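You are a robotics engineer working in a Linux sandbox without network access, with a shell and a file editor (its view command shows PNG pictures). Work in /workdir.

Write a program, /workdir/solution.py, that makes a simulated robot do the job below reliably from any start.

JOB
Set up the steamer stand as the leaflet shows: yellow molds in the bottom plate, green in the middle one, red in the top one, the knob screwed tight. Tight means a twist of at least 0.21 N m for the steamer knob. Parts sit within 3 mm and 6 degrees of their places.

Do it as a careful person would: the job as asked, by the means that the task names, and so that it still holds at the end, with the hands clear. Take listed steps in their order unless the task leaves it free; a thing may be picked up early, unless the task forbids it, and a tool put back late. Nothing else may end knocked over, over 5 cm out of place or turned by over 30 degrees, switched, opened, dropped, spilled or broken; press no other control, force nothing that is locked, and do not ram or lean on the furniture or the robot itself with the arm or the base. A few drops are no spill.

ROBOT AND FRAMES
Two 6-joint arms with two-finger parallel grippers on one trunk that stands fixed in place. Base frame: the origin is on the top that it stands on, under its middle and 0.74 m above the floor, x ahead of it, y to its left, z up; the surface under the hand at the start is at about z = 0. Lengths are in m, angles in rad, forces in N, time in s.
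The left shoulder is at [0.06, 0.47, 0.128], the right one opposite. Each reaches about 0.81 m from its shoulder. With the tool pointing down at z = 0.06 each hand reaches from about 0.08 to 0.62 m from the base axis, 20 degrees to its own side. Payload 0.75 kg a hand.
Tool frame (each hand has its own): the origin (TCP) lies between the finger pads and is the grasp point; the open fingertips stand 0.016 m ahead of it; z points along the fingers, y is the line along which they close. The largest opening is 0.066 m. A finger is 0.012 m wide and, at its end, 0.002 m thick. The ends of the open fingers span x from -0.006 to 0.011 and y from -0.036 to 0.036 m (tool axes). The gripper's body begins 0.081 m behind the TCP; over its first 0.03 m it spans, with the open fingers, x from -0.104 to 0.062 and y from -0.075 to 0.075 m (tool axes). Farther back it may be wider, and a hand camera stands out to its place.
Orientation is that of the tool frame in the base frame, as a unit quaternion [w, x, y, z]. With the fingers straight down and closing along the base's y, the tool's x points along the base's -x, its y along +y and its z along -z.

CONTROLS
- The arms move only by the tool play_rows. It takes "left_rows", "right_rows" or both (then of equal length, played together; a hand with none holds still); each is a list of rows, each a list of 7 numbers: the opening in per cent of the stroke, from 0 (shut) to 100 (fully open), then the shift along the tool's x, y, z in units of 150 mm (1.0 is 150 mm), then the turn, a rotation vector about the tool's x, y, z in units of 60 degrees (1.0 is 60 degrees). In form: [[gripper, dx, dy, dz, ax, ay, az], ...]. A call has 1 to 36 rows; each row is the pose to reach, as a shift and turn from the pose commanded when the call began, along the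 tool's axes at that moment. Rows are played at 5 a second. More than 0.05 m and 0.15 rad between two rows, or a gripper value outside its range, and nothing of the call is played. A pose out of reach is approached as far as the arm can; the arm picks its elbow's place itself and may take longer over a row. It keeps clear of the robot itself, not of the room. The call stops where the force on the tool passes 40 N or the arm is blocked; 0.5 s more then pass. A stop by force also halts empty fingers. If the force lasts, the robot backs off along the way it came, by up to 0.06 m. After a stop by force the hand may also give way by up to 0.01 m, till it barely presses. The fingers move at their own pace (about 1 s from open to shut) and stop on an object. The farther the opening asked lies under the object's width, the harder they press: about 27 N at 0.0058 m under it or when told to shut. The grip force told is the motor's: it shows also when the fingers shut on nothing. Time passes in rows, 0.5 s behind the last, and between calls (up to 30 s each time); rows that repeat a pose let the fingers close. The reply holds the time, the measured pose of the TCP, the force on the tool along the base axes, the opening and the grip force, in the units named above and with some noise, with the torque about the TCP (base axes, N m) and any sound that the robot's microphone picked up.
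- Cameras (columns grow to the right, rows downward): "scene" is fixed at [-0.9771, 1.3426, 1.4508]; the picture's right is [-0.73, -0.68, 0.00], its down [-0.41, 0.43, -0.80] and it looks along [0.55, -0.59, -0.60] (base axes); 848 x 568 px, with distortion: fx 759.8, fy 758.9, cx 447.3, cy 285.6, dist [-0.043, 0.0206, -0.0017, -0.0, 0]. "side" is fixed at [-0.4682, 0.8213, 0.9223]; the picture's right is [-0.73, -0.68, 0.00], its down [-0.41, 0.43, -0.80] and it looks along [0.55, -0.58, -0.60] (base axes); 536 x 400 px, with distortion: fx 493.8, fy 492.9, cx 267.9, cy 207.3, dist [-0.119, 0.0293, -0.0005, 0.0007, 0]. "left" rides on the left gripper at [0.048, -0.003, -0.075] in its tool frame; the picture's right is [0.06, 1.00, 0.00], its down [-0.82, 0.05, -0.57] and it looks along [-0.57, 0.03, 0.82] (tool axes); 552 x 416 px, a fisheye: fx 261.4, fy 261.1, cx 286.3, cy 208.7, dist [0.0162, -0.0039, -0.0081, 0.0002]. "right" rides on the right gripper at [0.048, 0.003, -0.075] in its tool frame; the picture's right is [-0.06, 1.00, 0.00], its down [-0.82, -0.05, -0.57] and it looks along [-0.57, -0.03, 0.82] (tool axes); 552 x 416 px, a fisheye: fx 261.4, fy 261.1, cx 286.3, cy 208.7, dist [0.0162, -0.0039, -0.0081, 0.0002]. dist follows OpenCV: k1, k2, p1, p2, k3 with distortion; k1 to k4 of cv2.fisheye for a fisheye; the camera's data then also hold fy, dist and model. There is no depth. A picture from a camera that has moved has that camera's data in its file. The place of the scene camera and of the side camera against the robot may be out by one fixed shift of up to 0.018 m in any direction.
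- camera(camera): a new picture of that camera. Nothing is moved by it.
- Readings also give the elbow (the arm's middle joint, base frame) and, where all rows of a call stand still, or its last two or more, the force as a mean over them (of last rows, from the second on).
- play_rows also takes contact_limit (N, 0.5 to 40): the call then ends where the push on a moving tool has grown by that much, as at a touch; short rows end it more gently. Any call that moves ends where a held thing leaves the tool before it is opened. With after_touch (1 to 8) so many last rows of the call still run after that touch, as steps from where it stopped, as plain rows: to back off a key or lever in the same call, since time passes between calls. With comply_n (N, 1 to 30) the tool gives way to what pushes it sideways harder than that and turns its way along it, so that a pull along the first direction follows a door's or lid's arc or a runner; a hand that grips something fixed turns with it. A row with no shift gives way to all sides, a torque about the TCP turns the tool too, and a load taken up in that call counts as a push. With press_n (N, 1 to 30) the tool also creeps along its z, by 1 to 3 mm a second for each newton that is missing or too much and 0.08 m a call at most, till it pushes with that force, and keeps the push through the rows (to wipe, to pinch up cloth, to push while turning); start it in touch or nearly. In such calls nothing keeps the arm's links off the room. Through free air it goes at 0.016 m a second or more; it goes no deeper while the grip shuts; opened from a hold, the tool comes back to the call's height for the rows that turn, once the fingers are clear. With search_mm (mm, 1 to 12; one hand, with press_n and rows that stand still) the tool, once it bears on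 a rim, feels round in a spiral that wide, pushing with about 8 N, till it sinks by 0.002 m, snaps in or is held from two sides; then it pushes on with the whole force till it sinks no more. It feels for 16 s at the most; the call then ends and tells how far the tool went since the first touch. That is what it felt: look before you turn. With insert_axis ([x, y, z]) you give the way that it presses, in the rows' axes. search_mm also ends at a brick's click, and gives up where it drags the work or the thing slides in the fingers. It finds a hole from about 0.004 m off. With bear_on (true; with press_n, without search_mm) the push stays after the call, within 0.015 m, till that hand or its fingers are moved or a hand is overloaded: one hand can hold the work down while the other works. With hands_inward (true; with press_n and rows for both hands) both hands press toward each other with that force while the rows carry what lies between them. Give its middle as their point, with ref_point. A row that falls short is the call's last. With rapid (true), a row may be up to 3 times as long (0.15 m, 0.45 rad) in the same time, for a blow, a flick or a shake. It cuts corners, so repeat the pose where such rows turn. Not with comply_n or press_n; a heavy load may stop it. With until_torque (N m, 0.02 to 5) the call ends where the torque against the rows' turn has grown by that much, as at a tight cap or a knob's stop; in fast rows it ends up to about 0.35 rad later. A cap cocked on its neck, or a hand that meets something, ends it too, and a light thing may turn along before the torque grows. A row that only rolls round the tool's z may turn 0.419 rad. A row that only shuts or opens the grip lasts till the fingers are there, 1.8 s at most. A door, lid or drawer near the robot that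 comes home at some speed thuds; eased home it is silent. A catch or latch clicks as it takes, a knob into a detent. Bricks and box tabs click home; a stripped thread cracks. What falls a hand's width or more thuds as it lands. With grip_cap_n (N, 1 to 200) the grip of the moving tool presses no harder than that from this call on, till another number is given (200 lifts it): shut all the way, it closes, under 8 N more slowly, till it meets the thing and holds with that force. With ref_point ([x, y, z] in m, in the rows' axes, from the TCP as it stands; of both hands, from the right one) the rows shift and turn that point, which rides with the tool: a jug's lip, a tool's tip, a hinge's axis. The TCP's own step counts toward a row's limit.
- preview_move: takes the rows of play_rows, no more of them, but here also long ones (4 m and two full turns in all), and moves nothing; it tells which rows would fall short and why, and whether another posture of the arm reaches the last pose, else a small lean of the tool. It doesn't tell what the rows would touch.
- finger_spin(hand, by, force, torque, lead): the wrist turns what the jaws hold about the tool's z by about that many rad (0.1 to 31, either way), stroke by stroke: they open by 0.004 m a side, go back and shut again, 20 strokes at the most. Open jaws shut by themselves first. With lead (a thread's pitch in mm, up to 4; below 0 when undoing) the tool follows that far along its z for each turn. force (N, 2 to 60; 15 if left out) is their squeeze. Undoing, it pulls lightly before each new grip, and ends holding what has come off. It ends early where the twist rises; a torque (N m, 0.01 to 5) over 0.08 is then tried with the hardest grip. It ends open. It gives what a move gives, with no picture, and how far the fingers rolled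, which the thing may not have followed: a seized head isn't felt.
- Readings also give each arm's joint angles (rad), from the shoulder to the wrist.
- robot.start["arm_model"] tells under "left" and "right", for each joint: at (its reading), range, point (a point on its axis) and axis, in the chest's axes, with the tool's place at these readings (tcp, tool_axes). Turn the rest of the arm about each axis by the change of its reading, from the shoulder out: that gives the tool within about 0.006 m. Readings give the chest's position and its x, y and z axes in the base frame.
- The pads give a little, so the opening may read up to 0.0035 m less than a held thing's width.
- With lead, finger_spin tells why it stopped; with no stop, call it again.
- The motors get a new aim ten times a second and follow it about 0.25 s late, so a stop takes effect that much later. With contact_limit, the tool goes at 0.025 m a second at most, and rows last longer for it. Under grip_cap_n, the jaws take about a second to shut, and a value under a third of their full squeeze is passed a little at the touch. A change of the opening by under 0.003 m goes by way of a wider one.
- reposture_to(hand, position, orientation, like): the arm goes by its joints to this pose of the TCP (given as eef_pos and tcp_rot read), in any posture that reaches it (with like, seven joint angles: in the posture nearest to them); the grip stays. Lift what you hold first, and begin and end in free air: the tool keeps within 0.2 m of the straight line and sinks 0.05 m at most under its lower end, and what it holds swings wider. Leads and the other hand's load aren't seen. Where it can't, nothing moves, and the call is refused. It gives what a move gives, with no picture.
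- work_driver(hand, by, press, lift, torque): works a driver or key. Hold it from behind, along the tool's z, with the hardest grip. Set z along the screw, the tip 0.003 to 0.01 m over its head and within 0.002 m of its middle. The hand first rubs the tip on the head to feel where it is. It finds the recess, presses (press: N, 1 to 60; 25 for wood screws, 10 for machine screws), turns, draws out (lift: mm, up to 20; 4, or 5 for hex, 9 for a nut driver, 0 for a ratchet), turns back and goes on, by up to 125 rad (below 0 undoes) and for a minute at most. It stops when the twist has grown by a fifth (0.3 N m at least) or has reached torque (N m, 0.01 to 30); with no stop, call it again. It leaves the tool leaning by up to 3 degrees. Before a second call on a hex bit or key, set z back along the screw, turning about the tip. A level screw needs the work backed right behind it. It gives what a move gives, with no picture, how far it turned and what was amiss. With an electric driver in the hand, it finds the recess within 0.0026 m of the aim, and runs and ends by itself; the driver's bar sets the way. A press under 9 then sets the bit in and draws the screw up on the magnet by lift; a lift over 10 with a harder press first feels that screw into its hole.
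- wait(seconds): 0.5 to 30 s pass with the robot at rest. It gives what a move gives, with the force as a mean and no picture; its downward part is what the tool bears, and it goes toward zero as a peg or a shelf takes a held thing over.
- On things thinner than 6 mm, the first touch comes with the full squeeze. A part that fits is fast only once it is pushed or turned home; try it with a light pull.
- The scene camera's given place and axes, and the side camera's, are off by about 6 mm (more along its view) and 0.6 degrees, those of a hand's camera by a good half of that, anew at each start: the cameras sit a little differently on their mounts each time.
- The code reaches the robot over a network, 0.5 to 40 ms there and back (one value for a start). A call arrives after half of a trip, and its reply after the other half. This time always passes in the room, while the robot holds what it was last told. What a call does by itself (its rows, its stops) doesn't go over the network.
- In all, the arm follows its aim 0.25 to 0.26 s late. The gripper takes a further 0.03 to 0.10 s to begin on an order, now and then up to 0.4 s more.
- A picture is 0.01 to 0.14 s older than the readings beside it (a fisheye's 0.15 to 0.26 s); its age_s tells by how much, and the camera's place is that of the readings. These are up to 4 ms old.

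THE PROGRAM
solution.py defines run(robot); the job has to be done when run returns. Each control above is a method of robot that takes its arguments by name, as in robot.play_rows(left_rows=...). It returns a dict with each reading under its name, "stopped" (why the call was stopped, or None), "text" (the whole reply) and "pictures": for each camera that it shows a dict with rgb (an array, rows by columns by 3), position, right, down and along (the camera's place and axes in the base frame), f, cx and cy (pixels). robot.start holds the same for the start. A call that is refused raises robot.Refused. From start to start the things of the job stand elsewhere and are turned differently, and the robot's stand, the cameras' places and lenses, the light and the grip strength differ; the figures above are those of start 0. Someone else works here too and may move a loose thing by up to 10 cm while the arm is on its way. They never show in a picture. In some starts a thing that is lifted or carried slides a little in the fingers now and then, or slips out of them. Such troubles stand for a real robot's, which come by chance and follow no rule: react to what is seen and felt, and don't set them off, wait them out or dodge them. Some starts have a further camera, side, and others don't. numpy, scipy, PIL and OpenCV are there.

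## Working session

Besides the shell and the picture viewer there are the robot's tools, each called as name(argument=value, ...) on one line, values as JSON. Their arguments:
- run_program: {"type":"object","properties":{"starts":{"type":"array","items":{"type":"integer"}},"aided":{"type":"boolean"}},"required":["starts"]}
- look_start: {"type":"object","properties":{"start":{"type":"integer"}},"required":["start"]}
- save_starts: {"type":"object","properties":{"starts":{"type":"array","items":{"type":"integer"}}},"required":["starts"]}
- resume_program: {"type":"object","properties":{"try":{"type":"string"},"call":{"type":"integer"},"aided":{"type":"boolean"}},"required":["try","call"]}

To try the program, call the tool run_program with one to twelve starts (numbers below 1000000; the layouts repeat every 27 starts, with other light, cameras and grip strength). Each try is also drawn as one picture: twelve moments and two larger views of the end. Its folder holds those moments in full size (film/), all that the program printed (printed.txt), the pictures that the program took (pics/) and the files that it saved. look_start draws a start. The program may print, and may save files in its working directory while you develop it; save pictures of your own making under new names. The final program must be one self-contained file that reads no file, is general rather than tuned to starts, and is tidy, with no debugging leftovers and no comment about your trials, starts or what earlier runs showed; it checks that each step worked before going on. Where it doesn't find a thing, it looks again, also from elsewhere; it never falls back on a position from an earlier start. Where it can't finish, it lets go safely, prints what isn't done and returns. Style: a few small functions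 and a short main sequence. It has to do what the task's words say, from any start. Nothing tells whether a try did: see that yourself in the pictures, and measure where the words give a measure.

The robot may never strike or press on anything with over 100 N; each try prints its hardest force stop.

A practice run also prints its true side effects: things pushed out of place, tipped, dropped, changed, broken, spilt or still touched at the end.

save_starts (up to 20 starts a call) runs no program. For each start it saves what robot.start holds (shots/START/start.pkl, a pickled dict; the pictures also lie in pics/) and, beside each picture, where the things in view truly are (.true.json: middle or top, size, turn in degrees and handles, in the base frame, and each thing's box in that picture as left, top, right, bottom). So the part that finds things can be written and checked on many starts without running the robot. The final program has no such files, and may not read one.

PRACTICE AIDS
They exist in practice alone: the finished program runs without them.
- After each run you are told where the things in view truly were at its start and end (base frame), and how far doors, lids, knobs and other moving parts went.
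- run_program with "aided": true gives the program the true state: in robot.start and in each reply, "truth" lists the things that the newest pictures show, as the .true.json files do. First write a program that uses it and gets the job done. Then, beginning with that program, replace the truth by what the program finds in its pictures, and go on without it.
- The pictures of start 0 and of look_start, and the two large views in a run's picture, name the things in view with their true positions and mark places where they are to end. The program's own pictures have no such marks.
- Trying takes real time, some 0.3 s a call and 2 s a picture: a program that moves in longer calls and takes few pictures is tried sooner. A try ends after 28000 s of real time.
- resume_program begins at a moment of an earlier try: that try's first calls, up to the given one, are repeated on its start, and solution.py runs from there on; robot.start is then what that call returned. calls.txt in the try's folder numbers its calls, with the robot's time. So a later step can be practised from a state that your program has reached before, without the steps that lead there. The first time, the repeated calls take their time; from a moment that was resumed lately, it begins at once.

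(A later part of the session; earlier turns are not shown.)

View /workdir/dev/lay.png

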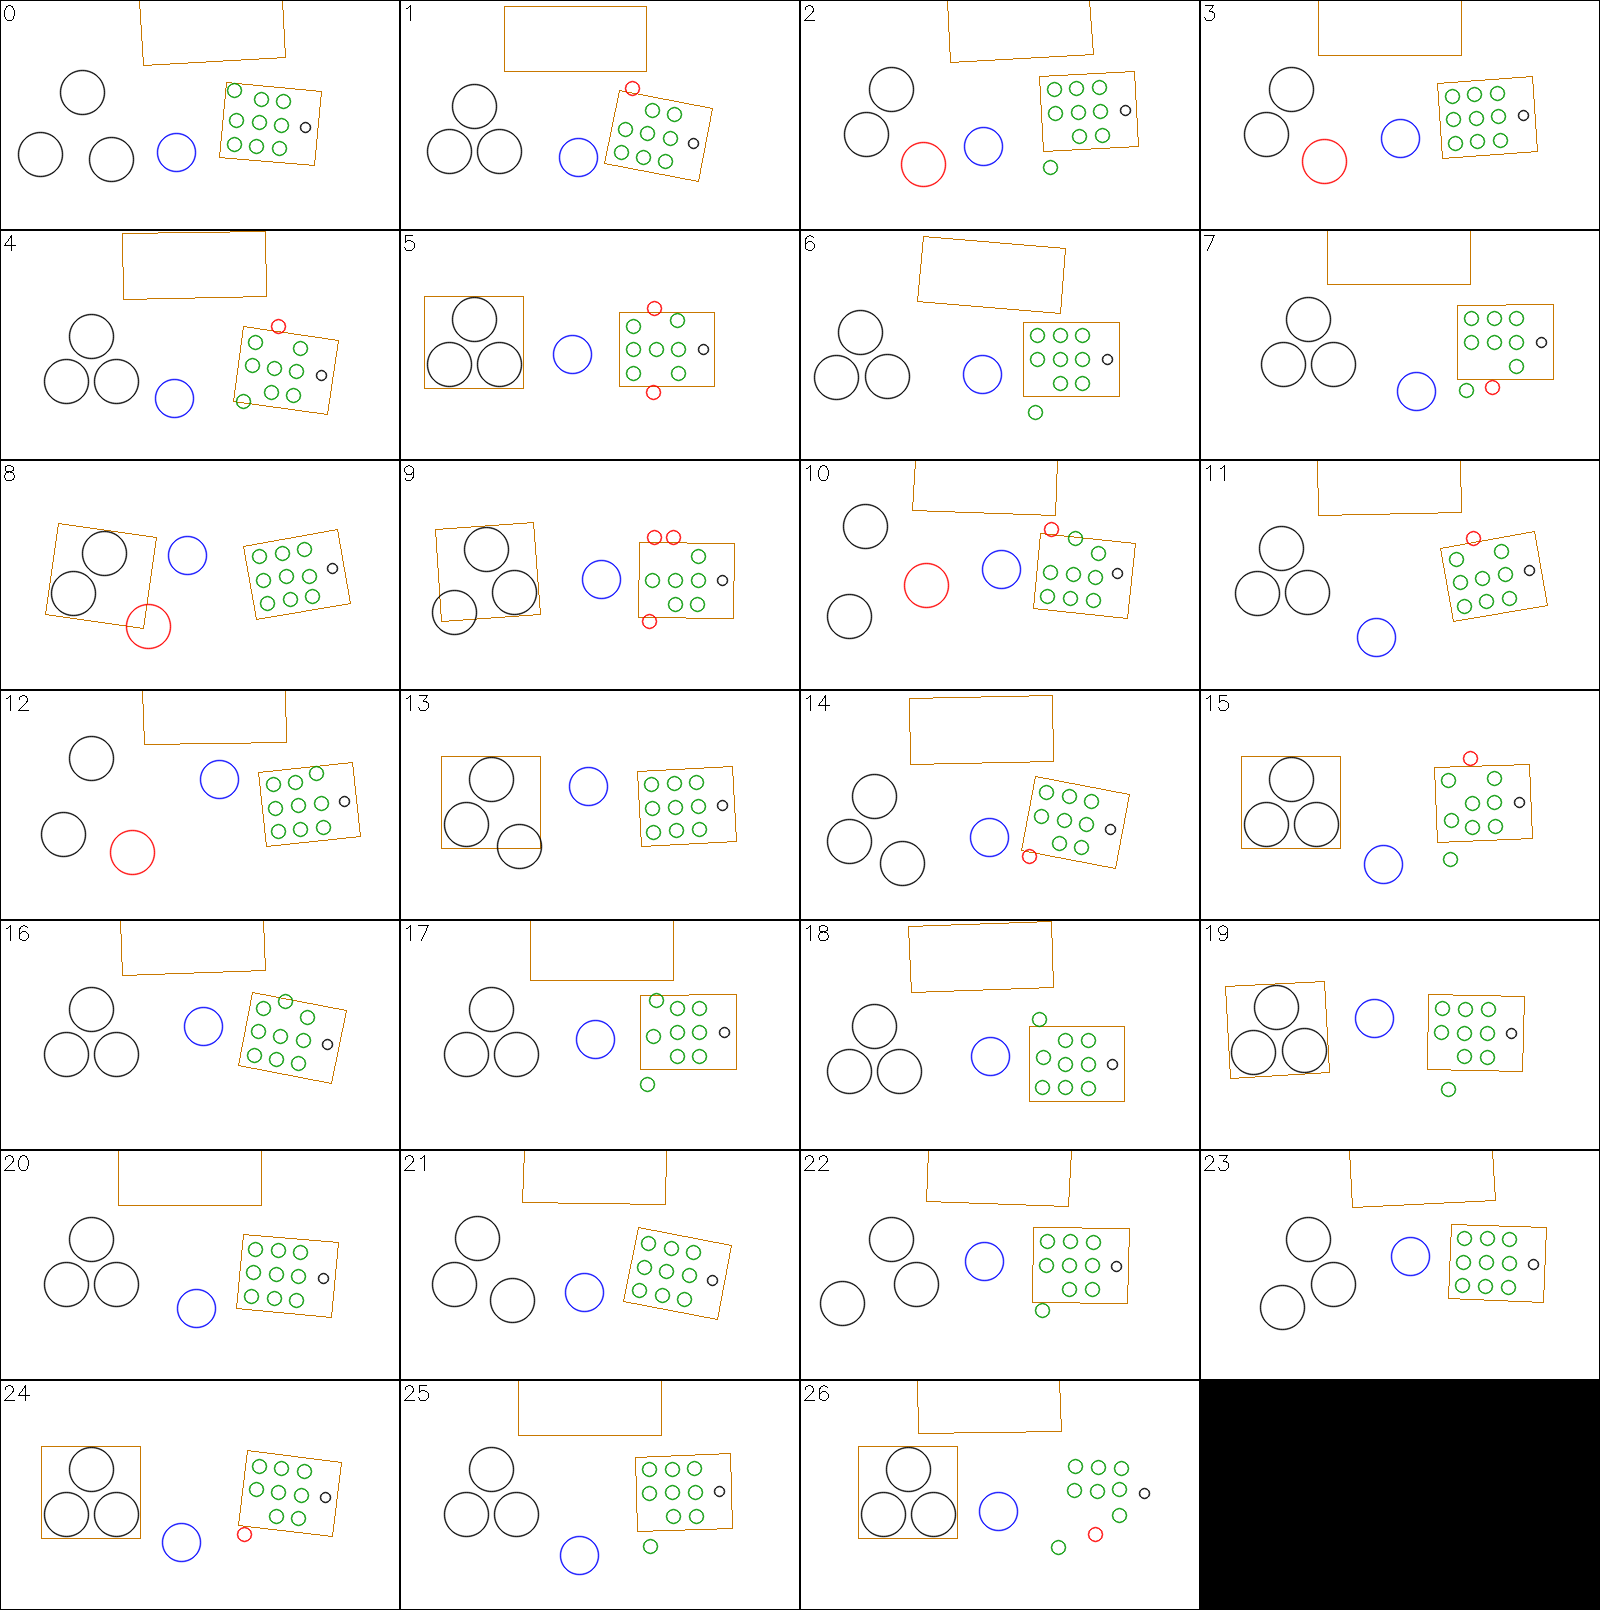

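```bash
cd /workdir; python3 -c "
import cv2,numpy as np
r=[np.hstack([cv2.imread(f'shots/{s}/pics/000_{c}.png') for s,c in row]) for row in ([(5,'right'),(9,'right'),(15,'right')],[(5,'left'),(8,'left'),(19,'left')],[(26,'right'),(20,'right'),(33,'left')])]
cv2.imwrite('dev/v.png',np.vstack(r))
cv2.imwrite('dev/v2.png',cv2.resize(cv2.imread('shots/13/pics/000_scene.png'),None,fx=2,fy=2,interpolation=cv2.INTER_CUBIC))
"
```

```text
(no output)
```

View /workdir/dev/v.png

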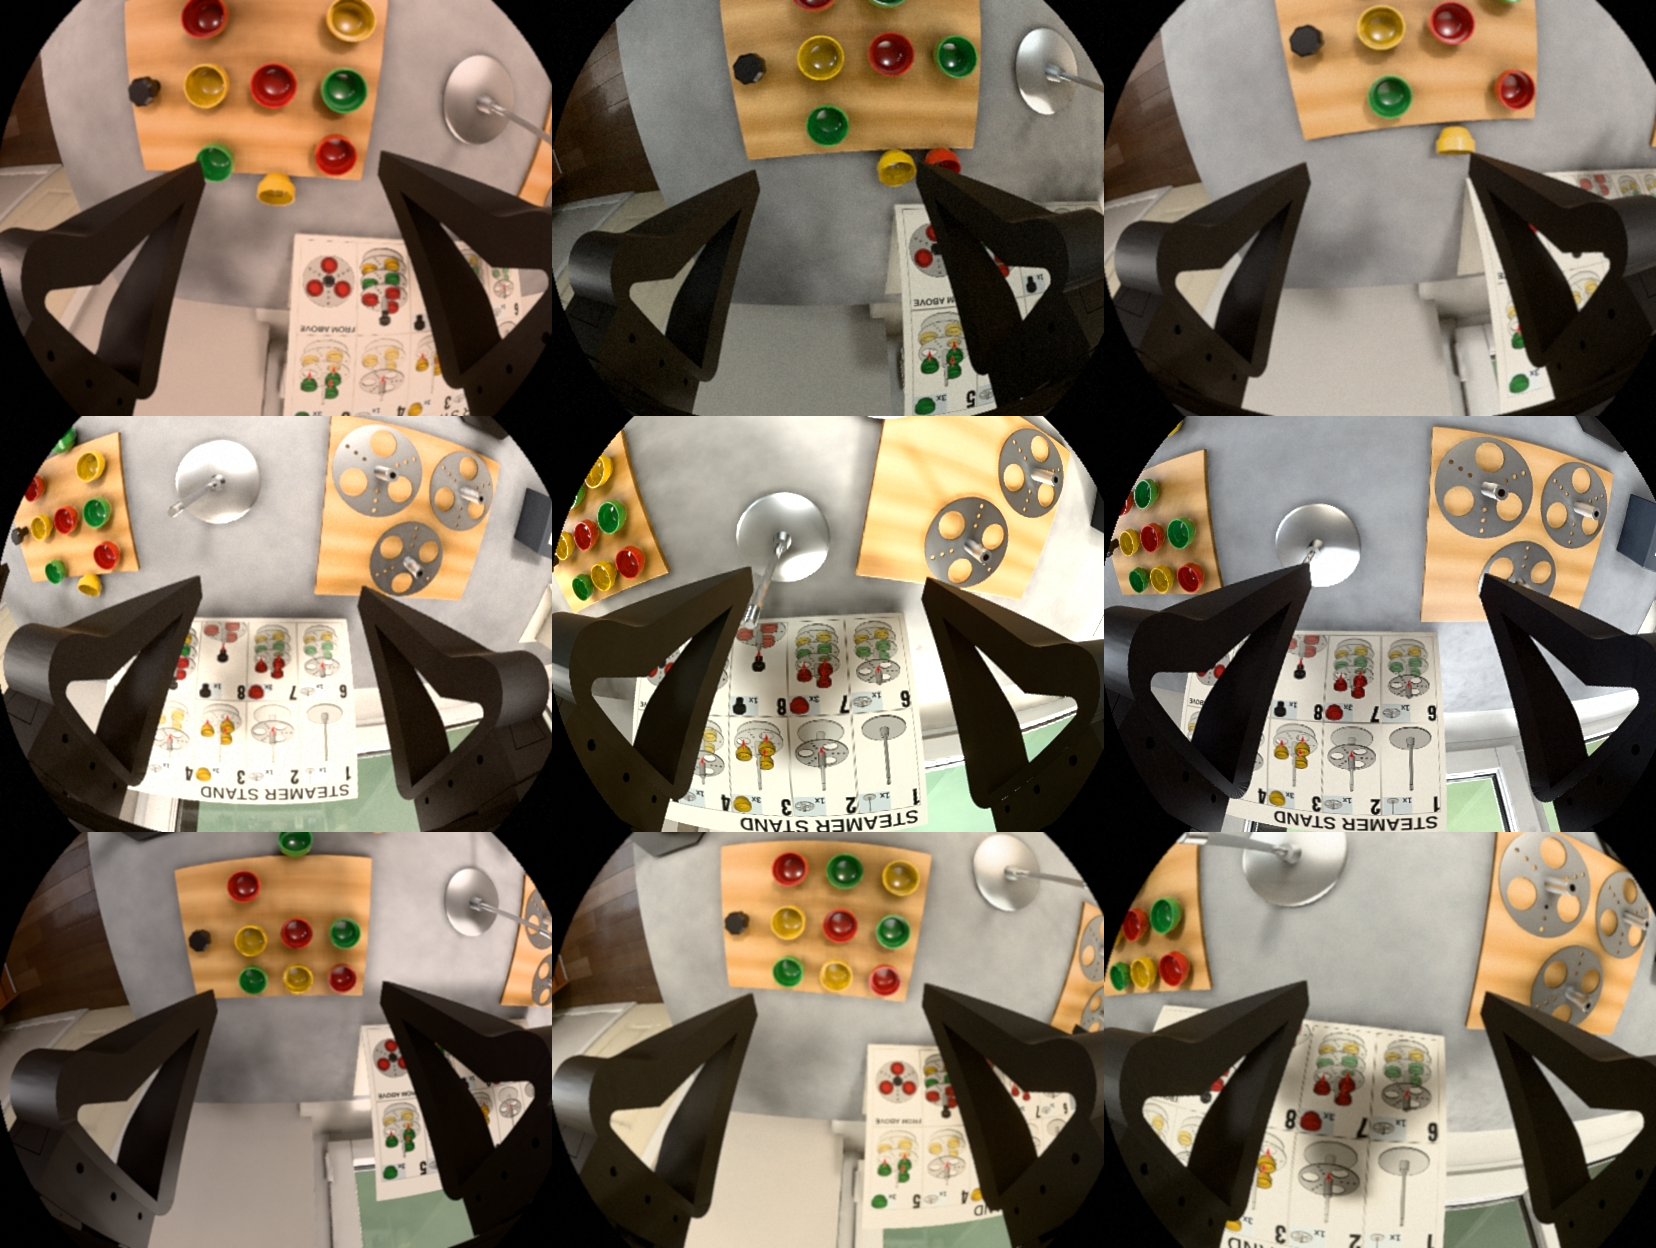

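View /workdir/dev/v2.png

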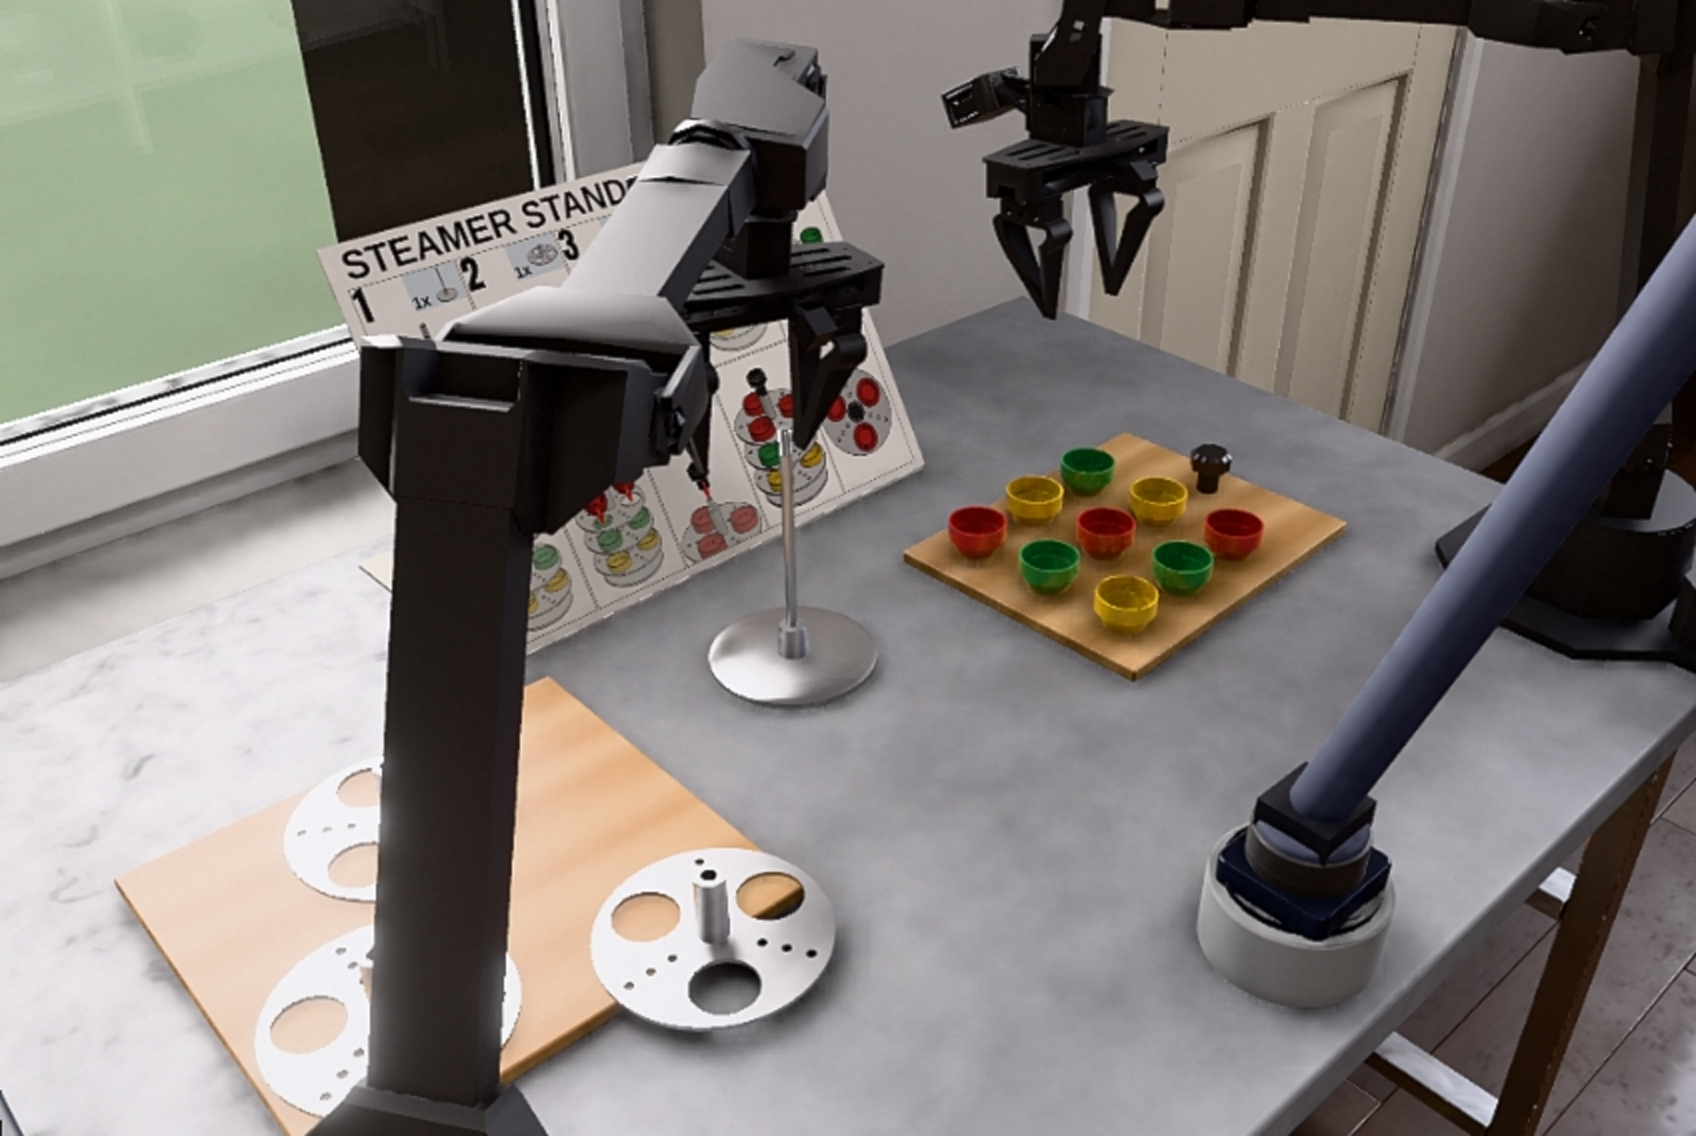

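```bash
cd /workdir; cat > solution.py <<'E'
import numpy as np, pickle, time, os
from scipy.spatial.transform import Rotation as Rot
def q2R(q): return Rot.from_quat([q[1],q[2],q[3],q[0]]).as_matrix()
def R2q(R):
    q=Rot.from_matrix(R).as_quat(); return [q[3],q[0],q[1],q[2]]
DOWN=np.diag([-1.,1,-1])
def ori(yaw,tilt):
    return Rot.from_euler('z',yaw,degrees=True).as_matrix()@DOWN@Rot.from_euler('y',tilt,degrees=True).as_matrix()
def run(robot):
    print(os.getcwd(), os.listdir('.'), [a for a in dir(robot) if a[0]!='_'])
    log=[]
    def go(h,p,R):
        try:
            r=robot.reposture_to(hand=h,position=list(p),orientation=R2q(R))
        except robot.Refused as e:
            print('refused',e); return
        print(r['text'], list(r['pictures']))
        r=robot.camera(camera=h); log.append(r); print(r.keys())
    r=robot.play_rows(left_rows=[[100,0,0,-.3,0,0,0],[100,0,0,-.6,0,0,0]])
    print(r['text'],list(r['pictures']),r.keys())
    go('left',[.3,.35,.2],ori(0,30))
    go('right',[.42,-.04,.16],ori(0,-25))
    go('right',[.48,-.15,.10],ori(0,-25))
    go('right',[.47,0.02,.10],ori(0,-25))
    go('right',[.51,0.05,.2],ori(0,-25))
    go('right',[.52,-.13,.2],ori(0,-25))
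    pickle.dump(log,open('log.pkl','wb'))
E
```

```text
(no output)
```

run_program(starts=[0], aided=true)

```text
start 0: the program ran to its end; ended at 9 s after 12 calls; force stops 0; side effects: none; picture: runs/003_start0/film.png
truly, at the start (base frame, m): steamer foot middle [0.223, 0.068, 0.091], turned 30.0 degrees; steamer plate middle [0.217, 0.468, 0.033], turned -179.0 degrees; batter mold middle [0.245, -0.101, 0.024], turned -95.0 degrees; batter mold middle [0.302, -0.241, 0.024], turned -95.0 degrees; batter mold middle [0.378, -0.18, 0.024], turned -95.0 degrees; steamer plate middle [0.201, 0.259, 0.033], turned 29.0 degrees; batter mold middle [0.239, -0.167, 0.024], turned -95.0 degrees; batter mold middle [0.315, -0.107, 0.024], turned -95.0 degrees; batter mold middle [0.372, -0.247, 0.024], turned -95.0 degrees; steamer plate middle [0.399, 0.347, 0.033], turned -32.0 degrees; batter mold middle [0.233, -0.234, 0.024], turned -95.0 degrees; batter mold middle [0.309, -0.174, 0.024], turned -95.0 degrees; batter mold middle [0.404, -0.101, 0.024], turned -109.0 degrees; steamer knob middle [0.296, -0.311, 0.028], turned -95.0 degrees; steamer mold board middle [0.305, -0.207, 0.005], turned -95.0 degrees; steamer stand leaflet middle [0.586, -0.038, 0.133], turned -87.0 degrees
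truly, at the end (base frame, m): steamer foot middle [0.223, 0.068, 0.091], turned 30.0 degrees; steamer plate middle [0.217, 0.468, 0.033], turned -179.0 degrees; batter mold middle [0.245, -0.101, 0.024], turned -95.0 degrees; batter mold middle [0.302, -0.241, 0.024], turned -95.0 degrees; batter mold middle [0.378, -0.18, 0.024], turned -95.0 degrees; steamer plate middle [0.201, 0.259, 0.033], turned 29.0 degrees; batter mold middle [0.239, -0.167, 0.024], turned -95.0 degrees; batter mold middle [0.315, -0.107, 0.024], turned -95.0 degrees; batter mold middle [0.372, -0.247, 0.024], turned -95.0 degrees; steamer plate middle [0.399, 0.347, 0.033], turned -32.0 degrees; batter mold middle [0.233, -0.234, 0.024], turned -95.0 degrees; batter mold middle [0.309, -0.174, 0.024], turned -95.0 degrees; batter mold middle [0.404, -0.101, 0.024], turned -109.0 degrees; steamer knob middle [0.296, -0.311, 0.028], turned -95.0 degrees; steamer stand leaflet middle [0.586, -0.038, 0.133], turned -87.0 degrees; steamer plate board middle [0.333, 0.349, 0.005], turned -92.0 degrees
0.348]
chest position: [0.0, -0.0001, 0.1279]
chest axes: [[1.0, 0.0, 0.0], [0.0, 1.0, 0.0], [0.0, 0.0, 1.0]] []
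dict_keys(['stopped', 'text', 'taken', 'truth', 'pictures'])
t: 5.2
left_eef_pos: [0.3008, 0.3491, 0.1941]
left_tcp_rot: [-0.267, -0.002, 0.964, 0.007]
left_force: [4.5, -1.9, 0.8]
left_moment: [0.11, 0.06, 0.02]
left_opening: 0.0661
left_grip_force: 0.0
left_joint angles: [0.346, 0.038, 0.0, 1.733, 0.171, 1.883, 0.358]
left_elbow: [0.127, 0.4459, 0.425]
right_eef_pos: [0.4784, -0.1512, 0.0814]
right_tcp_rot: [0.201, 0.0, 0.979, -0.013]
right_force: [6.3, 6.1, -1.6]
right_moment: [-0.03, 0.02, -0.1]
right_opening: 0.0661
right_grip_force: 0.1
right_joint angles: [0.761, 0.466, 0.0, 1.459, -0.361, 0.963, 0.929]
right_elbow: [0.1961, -0.34, 0.369]
chest position: [0.0, -0.0001, 0.1279]
chest axes: [[1.0, 0.0, 0.0], [0.0, 1.0, 0.0], [0.0, 0.0, 1.0]] []
dict_keys(['stopped', 'text', 'taken', 'truth', 'pictures'])
t: 7.3
left_eef_pos: [0.3006, 0.3493, 0.1941]
left_tcp_rot: [-0.267, -0.002, 0.964, 0.007]
left_force: [4.7, -2.2, 1.0]
left_moment: [0.11, 0.02, 0.05]
left_opening: 0.0661
left_grip_force: 0.1
left_joint angles: [0.344, 0.038, 0.0, 1.735, 0.171, 1.883, 0.358]
left_elbow: [0.127, 0.446, 0.4261]
right_eef_pos: [0.4679, 0.0162, 0.0868]
right_tcp_rot: [0.21, -0.005, 0.978, -0.013]
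right_force: [-2.6, -3.3, 0.8]
right_moment: [0.07, -0.01, 0.13]
right_opening: 0.0661
right_grip_force: 0.0
right_joint angles: [0.984, 1.117, 0.0, 0.243, -0.361, 1.557, 0.937]
right_elbow: [0.2238, -0.2239, 0.2059]
chest position: [0.0, -0.0001, 0.1279]
chest axes: [[1.0, 0.0, 0.0], [0.0, 1.0, 0.0], [0.0, 0.0, 1.0]] []
dict_keys(['stopped', 'text', 'taken', 'truth', 'pictures'])
refused it found no way there; nothing moved
t: 8.9
left_eef_pos: [0.3006, 0.3493, 0.1941]
left_tcp_rot: [-0.267, -0.002, 0.964, 0.007]
left_force: [3.8, -2.6, 1.3]
left_moment: [0.07, 0.0, 0.03]
left_opening: 0.0661
left_grip_force: 0.0
left_joint angles: [0.344, 0.038, 0.0, 1.735, 0.171, 1.883, 0.358]
left_elbow: [0.127, 0.446, 0.4261]
right_eef_pos: [0.5209, -0.1281, 0.178]
right_tcp_rot: [0.202, -0.003, 0.979, -0.013]
right_force: [8.9, 9.0, 2.2]
right_moment: [0.0, 0.0, -0.1]
right_opening: 0.0661
right_grip_force: 0.0
right_joint angles: [0.737, 0.59, 0.0, 0.922, -0.295, 1.347, 0.756]
right_elbow: [0.22, -0.3249, 0.344]
chest position: [0.0, -0.0001, 0.1279]
chest axes: [[1.0, 0.0, 0.0], [0.0, 1.0, 0.0], [0.0, 0.0, 1.0]] []
dict_keys(['stopped', 'text', 'taken', 'truth', 'pictures'])
```

```bash
cd /workdir/runs/003_start0; ls . pics film; head -24 printed.txt | cut -c1-900; cat calls.txt | cut -c1-200; python3 -c "
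import pickle
l=pickle.load(open('log.pkl','rb'));print(l[0]['text'],l[0]['taken'],l[0]['truth'][:2])
import cv2,glob,numpy as np
f=sorted(glob.glob('pics/*right.png'))[-4:]
im=[cv2.resize(cv2.imread(x)[::-1,::-1],None,fx=1.6,fy=1.6,interpolation=cv2.INTER_CUBIC) for x in f]
cv2.imwrite('/workdir/dev/v.png',np.vstack([np.hstack(im[:2]),np.hstack(im[2:])]))
"
```

```text
.:
calls.txt
film
film.png
log.pkl
pics
printed.txt
solution.py

film:
00_0s.png
01_0s.png
02_0s.png
03_5s.png
04_5s.png
05_5s.png
06_5s.png
07_5s.png
08_5s.png
09_9s.png
10_9s.png
11_9s.png

pics:
000_left.json
000_left.png
000_right.json
000_right.png
000_scene.json
000_scene.png
000_side.json
000_side.png
003_left.json
003_left.png
005_right.json
005_right.png
008_right.json
008_right.png
010_right.json
010_right.png
013_right.json
013_right.png
/workdir/runs/003_start0 ['.link', 'solution.py', 'printed.txt', 'pics'] ['Refused', 'start']
t: 1.0
left_eef_pos: [0.33, 0.1263, 0.3076]
left_tcp_rot: [-0.005, 0.002, 1.0, 0.007]
left_force: [-4.8, 6.8, -4.6]
left_moment: [0.01, 0.06, -0.02]
left_opening: 0.0661
left_grip_force: 0.0
left_joint angles: [0.904, 0.382, 0.0, 0.764, 0.002, 2.012, 0.901]
left_elbow: [0.1629, 0.3389, 0.3839]
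right_eef_pos: [0.3692, -0.1938, 0.2178]
right_tcp_rot: [-0.006, -0.004, 1.0, -0.006]
right_force: [1.6, 1.9, 1.4]
right_moment: [-0.08, 0.04, -0.03]
right_opening: 0.0661
right_grip_force: 0.1
right_joint angles: [0.73, 0.201, 0.0, 1.346, 0.0, 1.613, 0.723]
right_elbow: [0.1482, -0.3909, 0.41]
left joints allow a turn about the tool's z of: [3.84, -2.094]
chest position: [0.0, -0.0001, 0.1279]
chest axes: [[1.0, 0.0, 0.0], [0.0, 1.0, 0.0], [0.0, 0.0, 1.0]] [] dict_keys(['stopped', 'text', 't', 'left_eef_pos', 'left_tcp_rot', 'left_force', 'left_moment', 'left_opening', 'left_grip_force', 'left_joint angles', 'left_elbow', 'right_eef_pos', 'right_tcp_rot', 'right_force', 'right_moment', 'right_opening', 'right_grip_force', 'right_joint angles', 'right_elbow', "left joints allow a turn about the tool's z of", 'chest position', 'chest axes', 'truth', 'pictures'])
t: 2.8
left_eef_pos: [0.3017, 0.3492, 0.1943]
left_tcp_rot: [-0.266, -0.003, 0.964, 0.008]
1 1.0 s play_rows
2 2.8 s reposture_to
3 2.8 s camera
4 4.0 s reposture_to
5 4.0 s camera
6 5.2 s reposture_to
7 5.2 s camera
8 7.3 s reposture_to
9 7.3 s camera
10 8.9 s reposture_to
11 8.9 s camera
taken  [{'name': 'steamer foot', 'centre': [0.223, 0.068, 0.091], 'size': [0.116, 0.116, 0.181], 'yaw': 30.0, 'tilt': 0, 'foot_top_z': [0.0, 0.181]}, {'name': 'steamer plate', 'centre': [0.217, 0.468, 0.033], 'size': [0.132, 0.132, 0.045], 'yaw': -179.0, 'tilt': 0, 'foot_top_z': [0.01, 0.055]}]
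```

View /workdir/dev/v.png

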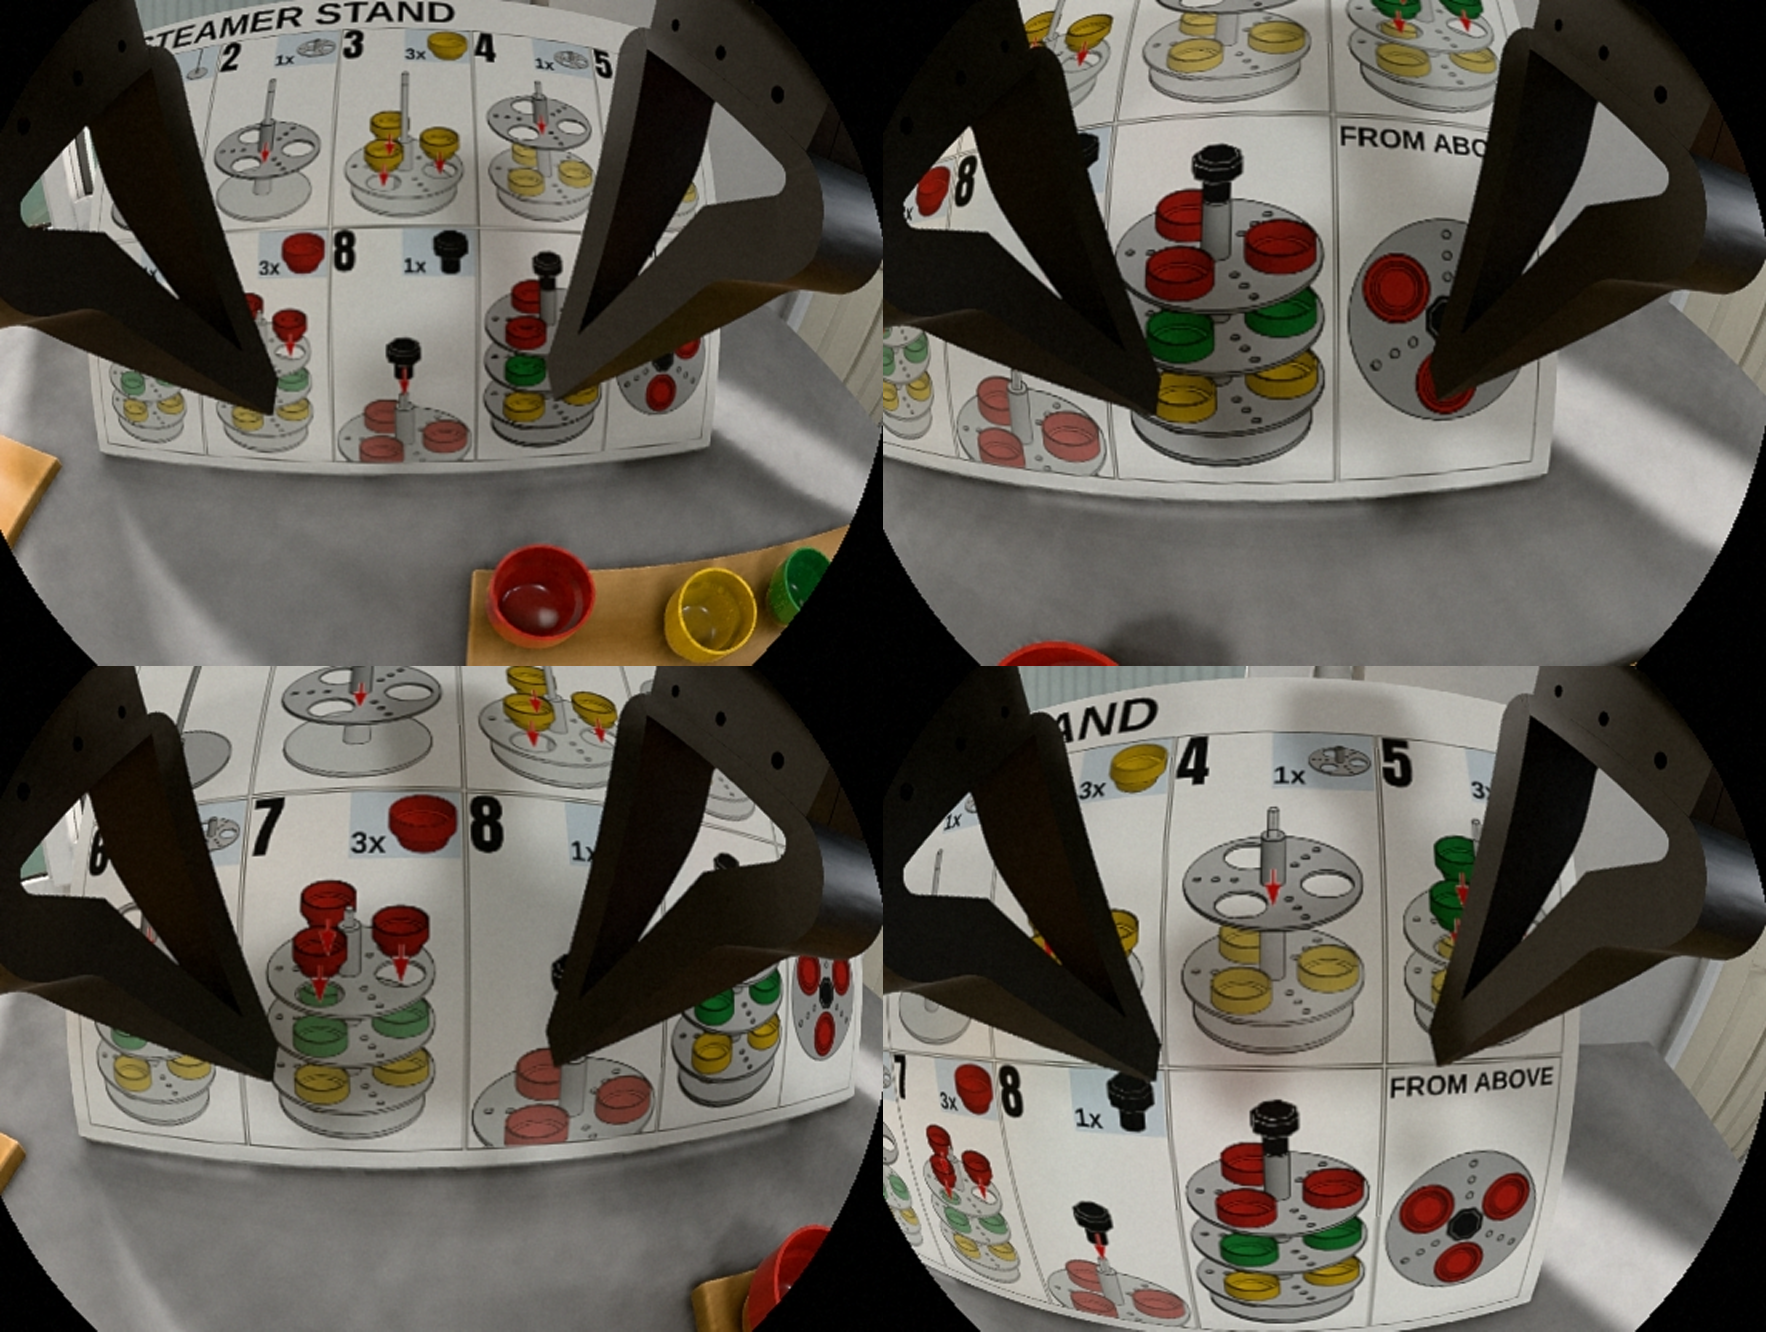

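```bash
cd /workdir; cat > dev/kin.py <<'E'
import numpy as np
import cv2
from scipy.spatial.transform import Rotation as Rot
UPPER, BEND, FORE, HAND = 0.30585, 0.196, 0.3, 0.19974
LIM = np.array([[-3.05, 3.05], [-1.81, 1.22], [0.035, 3.1], [-3.05, 3.05], [-1.83, 2.199], [-3.054, 3.054]])
SH = {'left': np.array([.06, .47, .128]), 'right': np.array([.06, -.47, .128])}
SG = {'left': np.array([-1, 1, 1, -1, 1, -1]), 'right': np.ones(6)}
def Rz(a): c, s = np.cos(a), np.sin(a); return np.array([[c, -s, 0], [s, c, 0], [0, 0, 1]])
def Ry(a): c, s = np.cos(a), np.sin(a); return np.array([[c, 0, s], [0, 1, 0], [-s, 0, c]])
def pose(R=np.eye(3), p=(0, 0, 0)):
    T = np.eye(4); T[:3, :3] = R; T[:3, 3] = p; return T
inv = np.linalg.inv
def q2R(q): return Rot.from_quat([q[1], q[2], q[3], q[0]]).as_matrix()
def R2q(R):
    q = Rot.from_matrix(R).as_quat(); return [float(q[3]), float(q[0]), float(q[1]), float(q[2])]
def rv(R): return Rot.from_matrix(R[:3, :3]).as_rotvec()
def fk(h, q):
    A = Rz(q[0]); F = A @ Ry(q[1] + q[2]); R = F @ Rz(q[3]) @ Ry(q[4]) @ Rz(q[5])
    return pose(R, SH[h] + (A @ Ry(q[1] + BEND))[:, 2] * UPPER + F[:, 2] * FORE + R[:, 2] * HAND)
def ik(h, T):
    w = T[:3, 3] - HAND * T[:3, 2] - SH[h]; d = np.linalg.norm(w)
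    if d > UPPER + FORE - 1e-4: return None
    e = np.arccos((d * d - UPPER**2 - FORE**2) / (2 * UPPER * FORE))
    u = np.arccos(w[2] / d) - np.arctan2(FORE * np.sin(e), UPPER + FORE * np.cos(e))
    a = np.arctan2(w[1], w[0]); M = (Rz(a) @ Ry(u + e)).T @ T[:3, :3]
    return np.array([a, u - BEND, e + BEND, np.arctan2(M[1, 2], M[0, 2]), np.arccos(M[2, 2]), np.arctan2(M[2, 1], -M[2, 0])])
def ori(yaw, lean):
    "tool x (camera side) toward azimuth yaw; lean>0: camera side up"
    return Rz(np.radians(yaw) + np.pi) @ Ry(np.pi + np.radians(lean))
def joints(r, h): return np.delete(r[h + '_joint angles'], 2) * SG[h]
def tool(r, h): return pose(q2R(r[h + '_tcp_rot']), r[h + '_eef_pos'])
def campose(p):
    R = np.array([p['right'], p['down'], p['along']]).T
    return pose(Rot.from_matrix(R).as_matrix(), p['position'])
E
cat > dev/exp1.py <<'E'
import pickle
def run(robot):
    log=[]; cmd={}; qc={}
    rng=np.random.default_rng(1)
    def rep(h,T):
        r=robot.reposture_to(hand=h,position=T[:3,3].tolist(),orientation=R2q(T[:3,:3])); cmd[h]=T; qc[h]=ik(h,T)
        log.append(('rep',h,qc[h],r))
    def goq(h,q,g=100,hold=0):
        n=int(np.ceil(np.abs(q-qc[h]).sum()/.14))+1
        n=max(n,int(np.linalg.norm(fk(h,q)[:3,3]-cmd[h][:3,3])/.025)+1)
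        Ts=[fk(h,qc[h]+(q-qc[h])*(i+1)/n) for i in range(n)]; Ts+=Ts[-1:]*hold
        for i in range(0,len(Ts),36):
            rows=[]
            for T in Ts[i:i+36]:
                D=inv(cmd[h])@T; rows.append([g,*map(float,D[:3,3]/.15),*map(float,rv(D)/np.radians(60))])
            r=robot.play_rows(**{h+'_rows':rows}); cmd[h]=T
            if r['stopped']: print('STOP',r['text'])
        qc[h]=q.copy(); log.append(('mv',h,q.copy(),r)); return r
    def go(h,p,yaw,lean,pic=True,g=100):
        q=ik(h,pose(ori(yaw,lean),p))
        if q is None or (q<LIM[:,0]).any() or (q>LIM[:,1]).any(): print('no ik',h,p,yaw,lean,q); return
        goq(h,q,g,hold=1)
        if pic: log.append(('pic',h,q,robot.camera(camera=h)))
    for h,s in(('left',1),('right',-1)):
        robot.play_rows(**{h+'_rows':[[100,0,0,-.2,0,0,0]]})
        rep(h,pose(ori(180,0),[.3,.3*s,.25]))
    print(robot.preview_move(left_rows=[[100,0,0,0,0,0,0]])['text'])
    print(robot.preview_move(left_rows=[[100,-4,0,0,0,0,0]])['text'])
    for h in('left','right'):
        q0=qc[h].copy()
        for k in list(range(0,6))+list(range(4,-6,-1))+list(range(-4,2)):
            goq(h,q0+k*np.array([.006,.004,-.004,.008,.008,.012]))
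        log.append(('mv',h,qc[h].copy(),robot.wait(seconds=3)))
    h='right'
    for a in [([.3,-.2,.2],180,20),([.3,-.2,.12],180,30),([.3,-.2,.12],120,30),([.3,-.2,.12],70,30),([.3,-.2,.2],70,30),([.31,-.175,.075],70,30),([.296,-.311,.08],70,30),([.296,-.311,.08],120,0),
              ([.27,-.2,.09],180,-20),([.3,-.25,.08],-90,-30),([.3,-.2,.12],-90,20),([.3,-.2,.12],-40,30),([.3,-.2,.12],20,30),([.34,-.2,.12],20,0),([.3,-.3,.25],20,0)]: go(h,*a)
    h='left'
    for a in [([.3,.35,.2],180,20),([.27,.35,.13],180,30),([.2,.26,.09],180,30),([.2,.26,.09],120,0),([.2,.26,.09],120,-30),([.28,.33,.15],60,30),([.28,.33,.15],0,30),([.4,.347,.09],0,30),([.3,.25,.24],0,30),([.223,.068,.24],-30,30),([.223,.13,.24],90,-10),([.223,.12,.18],100,-30),([.223,.12,.09],100,-35),([.3,.3,.25],100,0)]: go(h,*a)
    for g in (60,25,0): go(h,[.3,.35,.15],100,20,g=g)
    pickle.dump((robot.start,log),open('log.pkl','wb'))
E
cat dev/kin.py dev/exp1.py > solution.py
cd dev; python3 -c "
from kin import *
import pickle
for s in range(3):
  st=pickle.load(open(f'../shots/{s}/start.pkl','rb'))
  for h in SH:
    m=st['arm_model'][h]; q=np.delete(m['at'],2)*SG[h]
    T=fk(h,q); print((T[:3,3]-m['tcp']).round(4), (inv(T)@tool(st,h))[:3,3].round(4), rv(inv(T)@tool(st,h)).round(4),np.abs(ik(h,T)-q).max().round(6))
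    C=inv(T)@campose(st['pictures'][h]); print('   cam',C[:3,3].round(4),rv(C).round(4),st['pictures'][h]['cx'])
print(ori(0,30).round(2))
"
```

```text
[-1.000e-04 -0.000e+00  1.279e-01] [ 0.      0.     -0.0001] [-0.0004 -0.0012  0.0003] 0.0
   cam [ 0.0483 -0.0034 -0.0749] [-0.4905 -0.463   1.4586] 286.3
[-1.00e-04 -0.00e+00  1.28e-01] [-0.0003 -0.0001 -0.    ] [ 0.0003 -0.0009 -0.0003] 0.0
   cam [ 0.0485  0.0025 -0.075 ] [-0.4692 -0.4994  1.5747] 286.3
[-1.000e-04 -0.000e+00  1.279e-01] [-0.0001  0.     -0.0002] [-0.0005 -0.0012  0.0005] 0.0
   cam [ 0.0483 -0.0025 -0.0747] [-0.4895 -0.462   1.4579] 286.3
[-1.000e-04 -0.000e+00  1.279e-01] [-0.0001  0.0001  0.    ] [0.0001 0.     0.0005] 0.0
   cam [ 0.0483  0.0032 -0.0747] [-0.4683 -0.499   1.5743] 286.3
[-1.00e-04 -1.00e-04  1.28e-01] [ 0. -0.  0.] [-0.0007 -0.0016 -0.0025] 0.0
   cam [ 0.0484 -0.0035 -0.0747] [-0.49   -0.4646  1.459 ] 286.3
[-1.00e-04  1.00e-04  1.28e-01] [-0.0003 -0.0003 -0.0003] [-0.0004 -0.0004  0.0012] 0.0
   cam [ 0.0478  0.0026 -0.0743] [-0.4688 -0.5014  1.5756] 286.3
[[ 0.87 -0.    0.5 ]
 [-0.   -1.   -0.  ]
 [ 0.5   0.   -0.87]]
```

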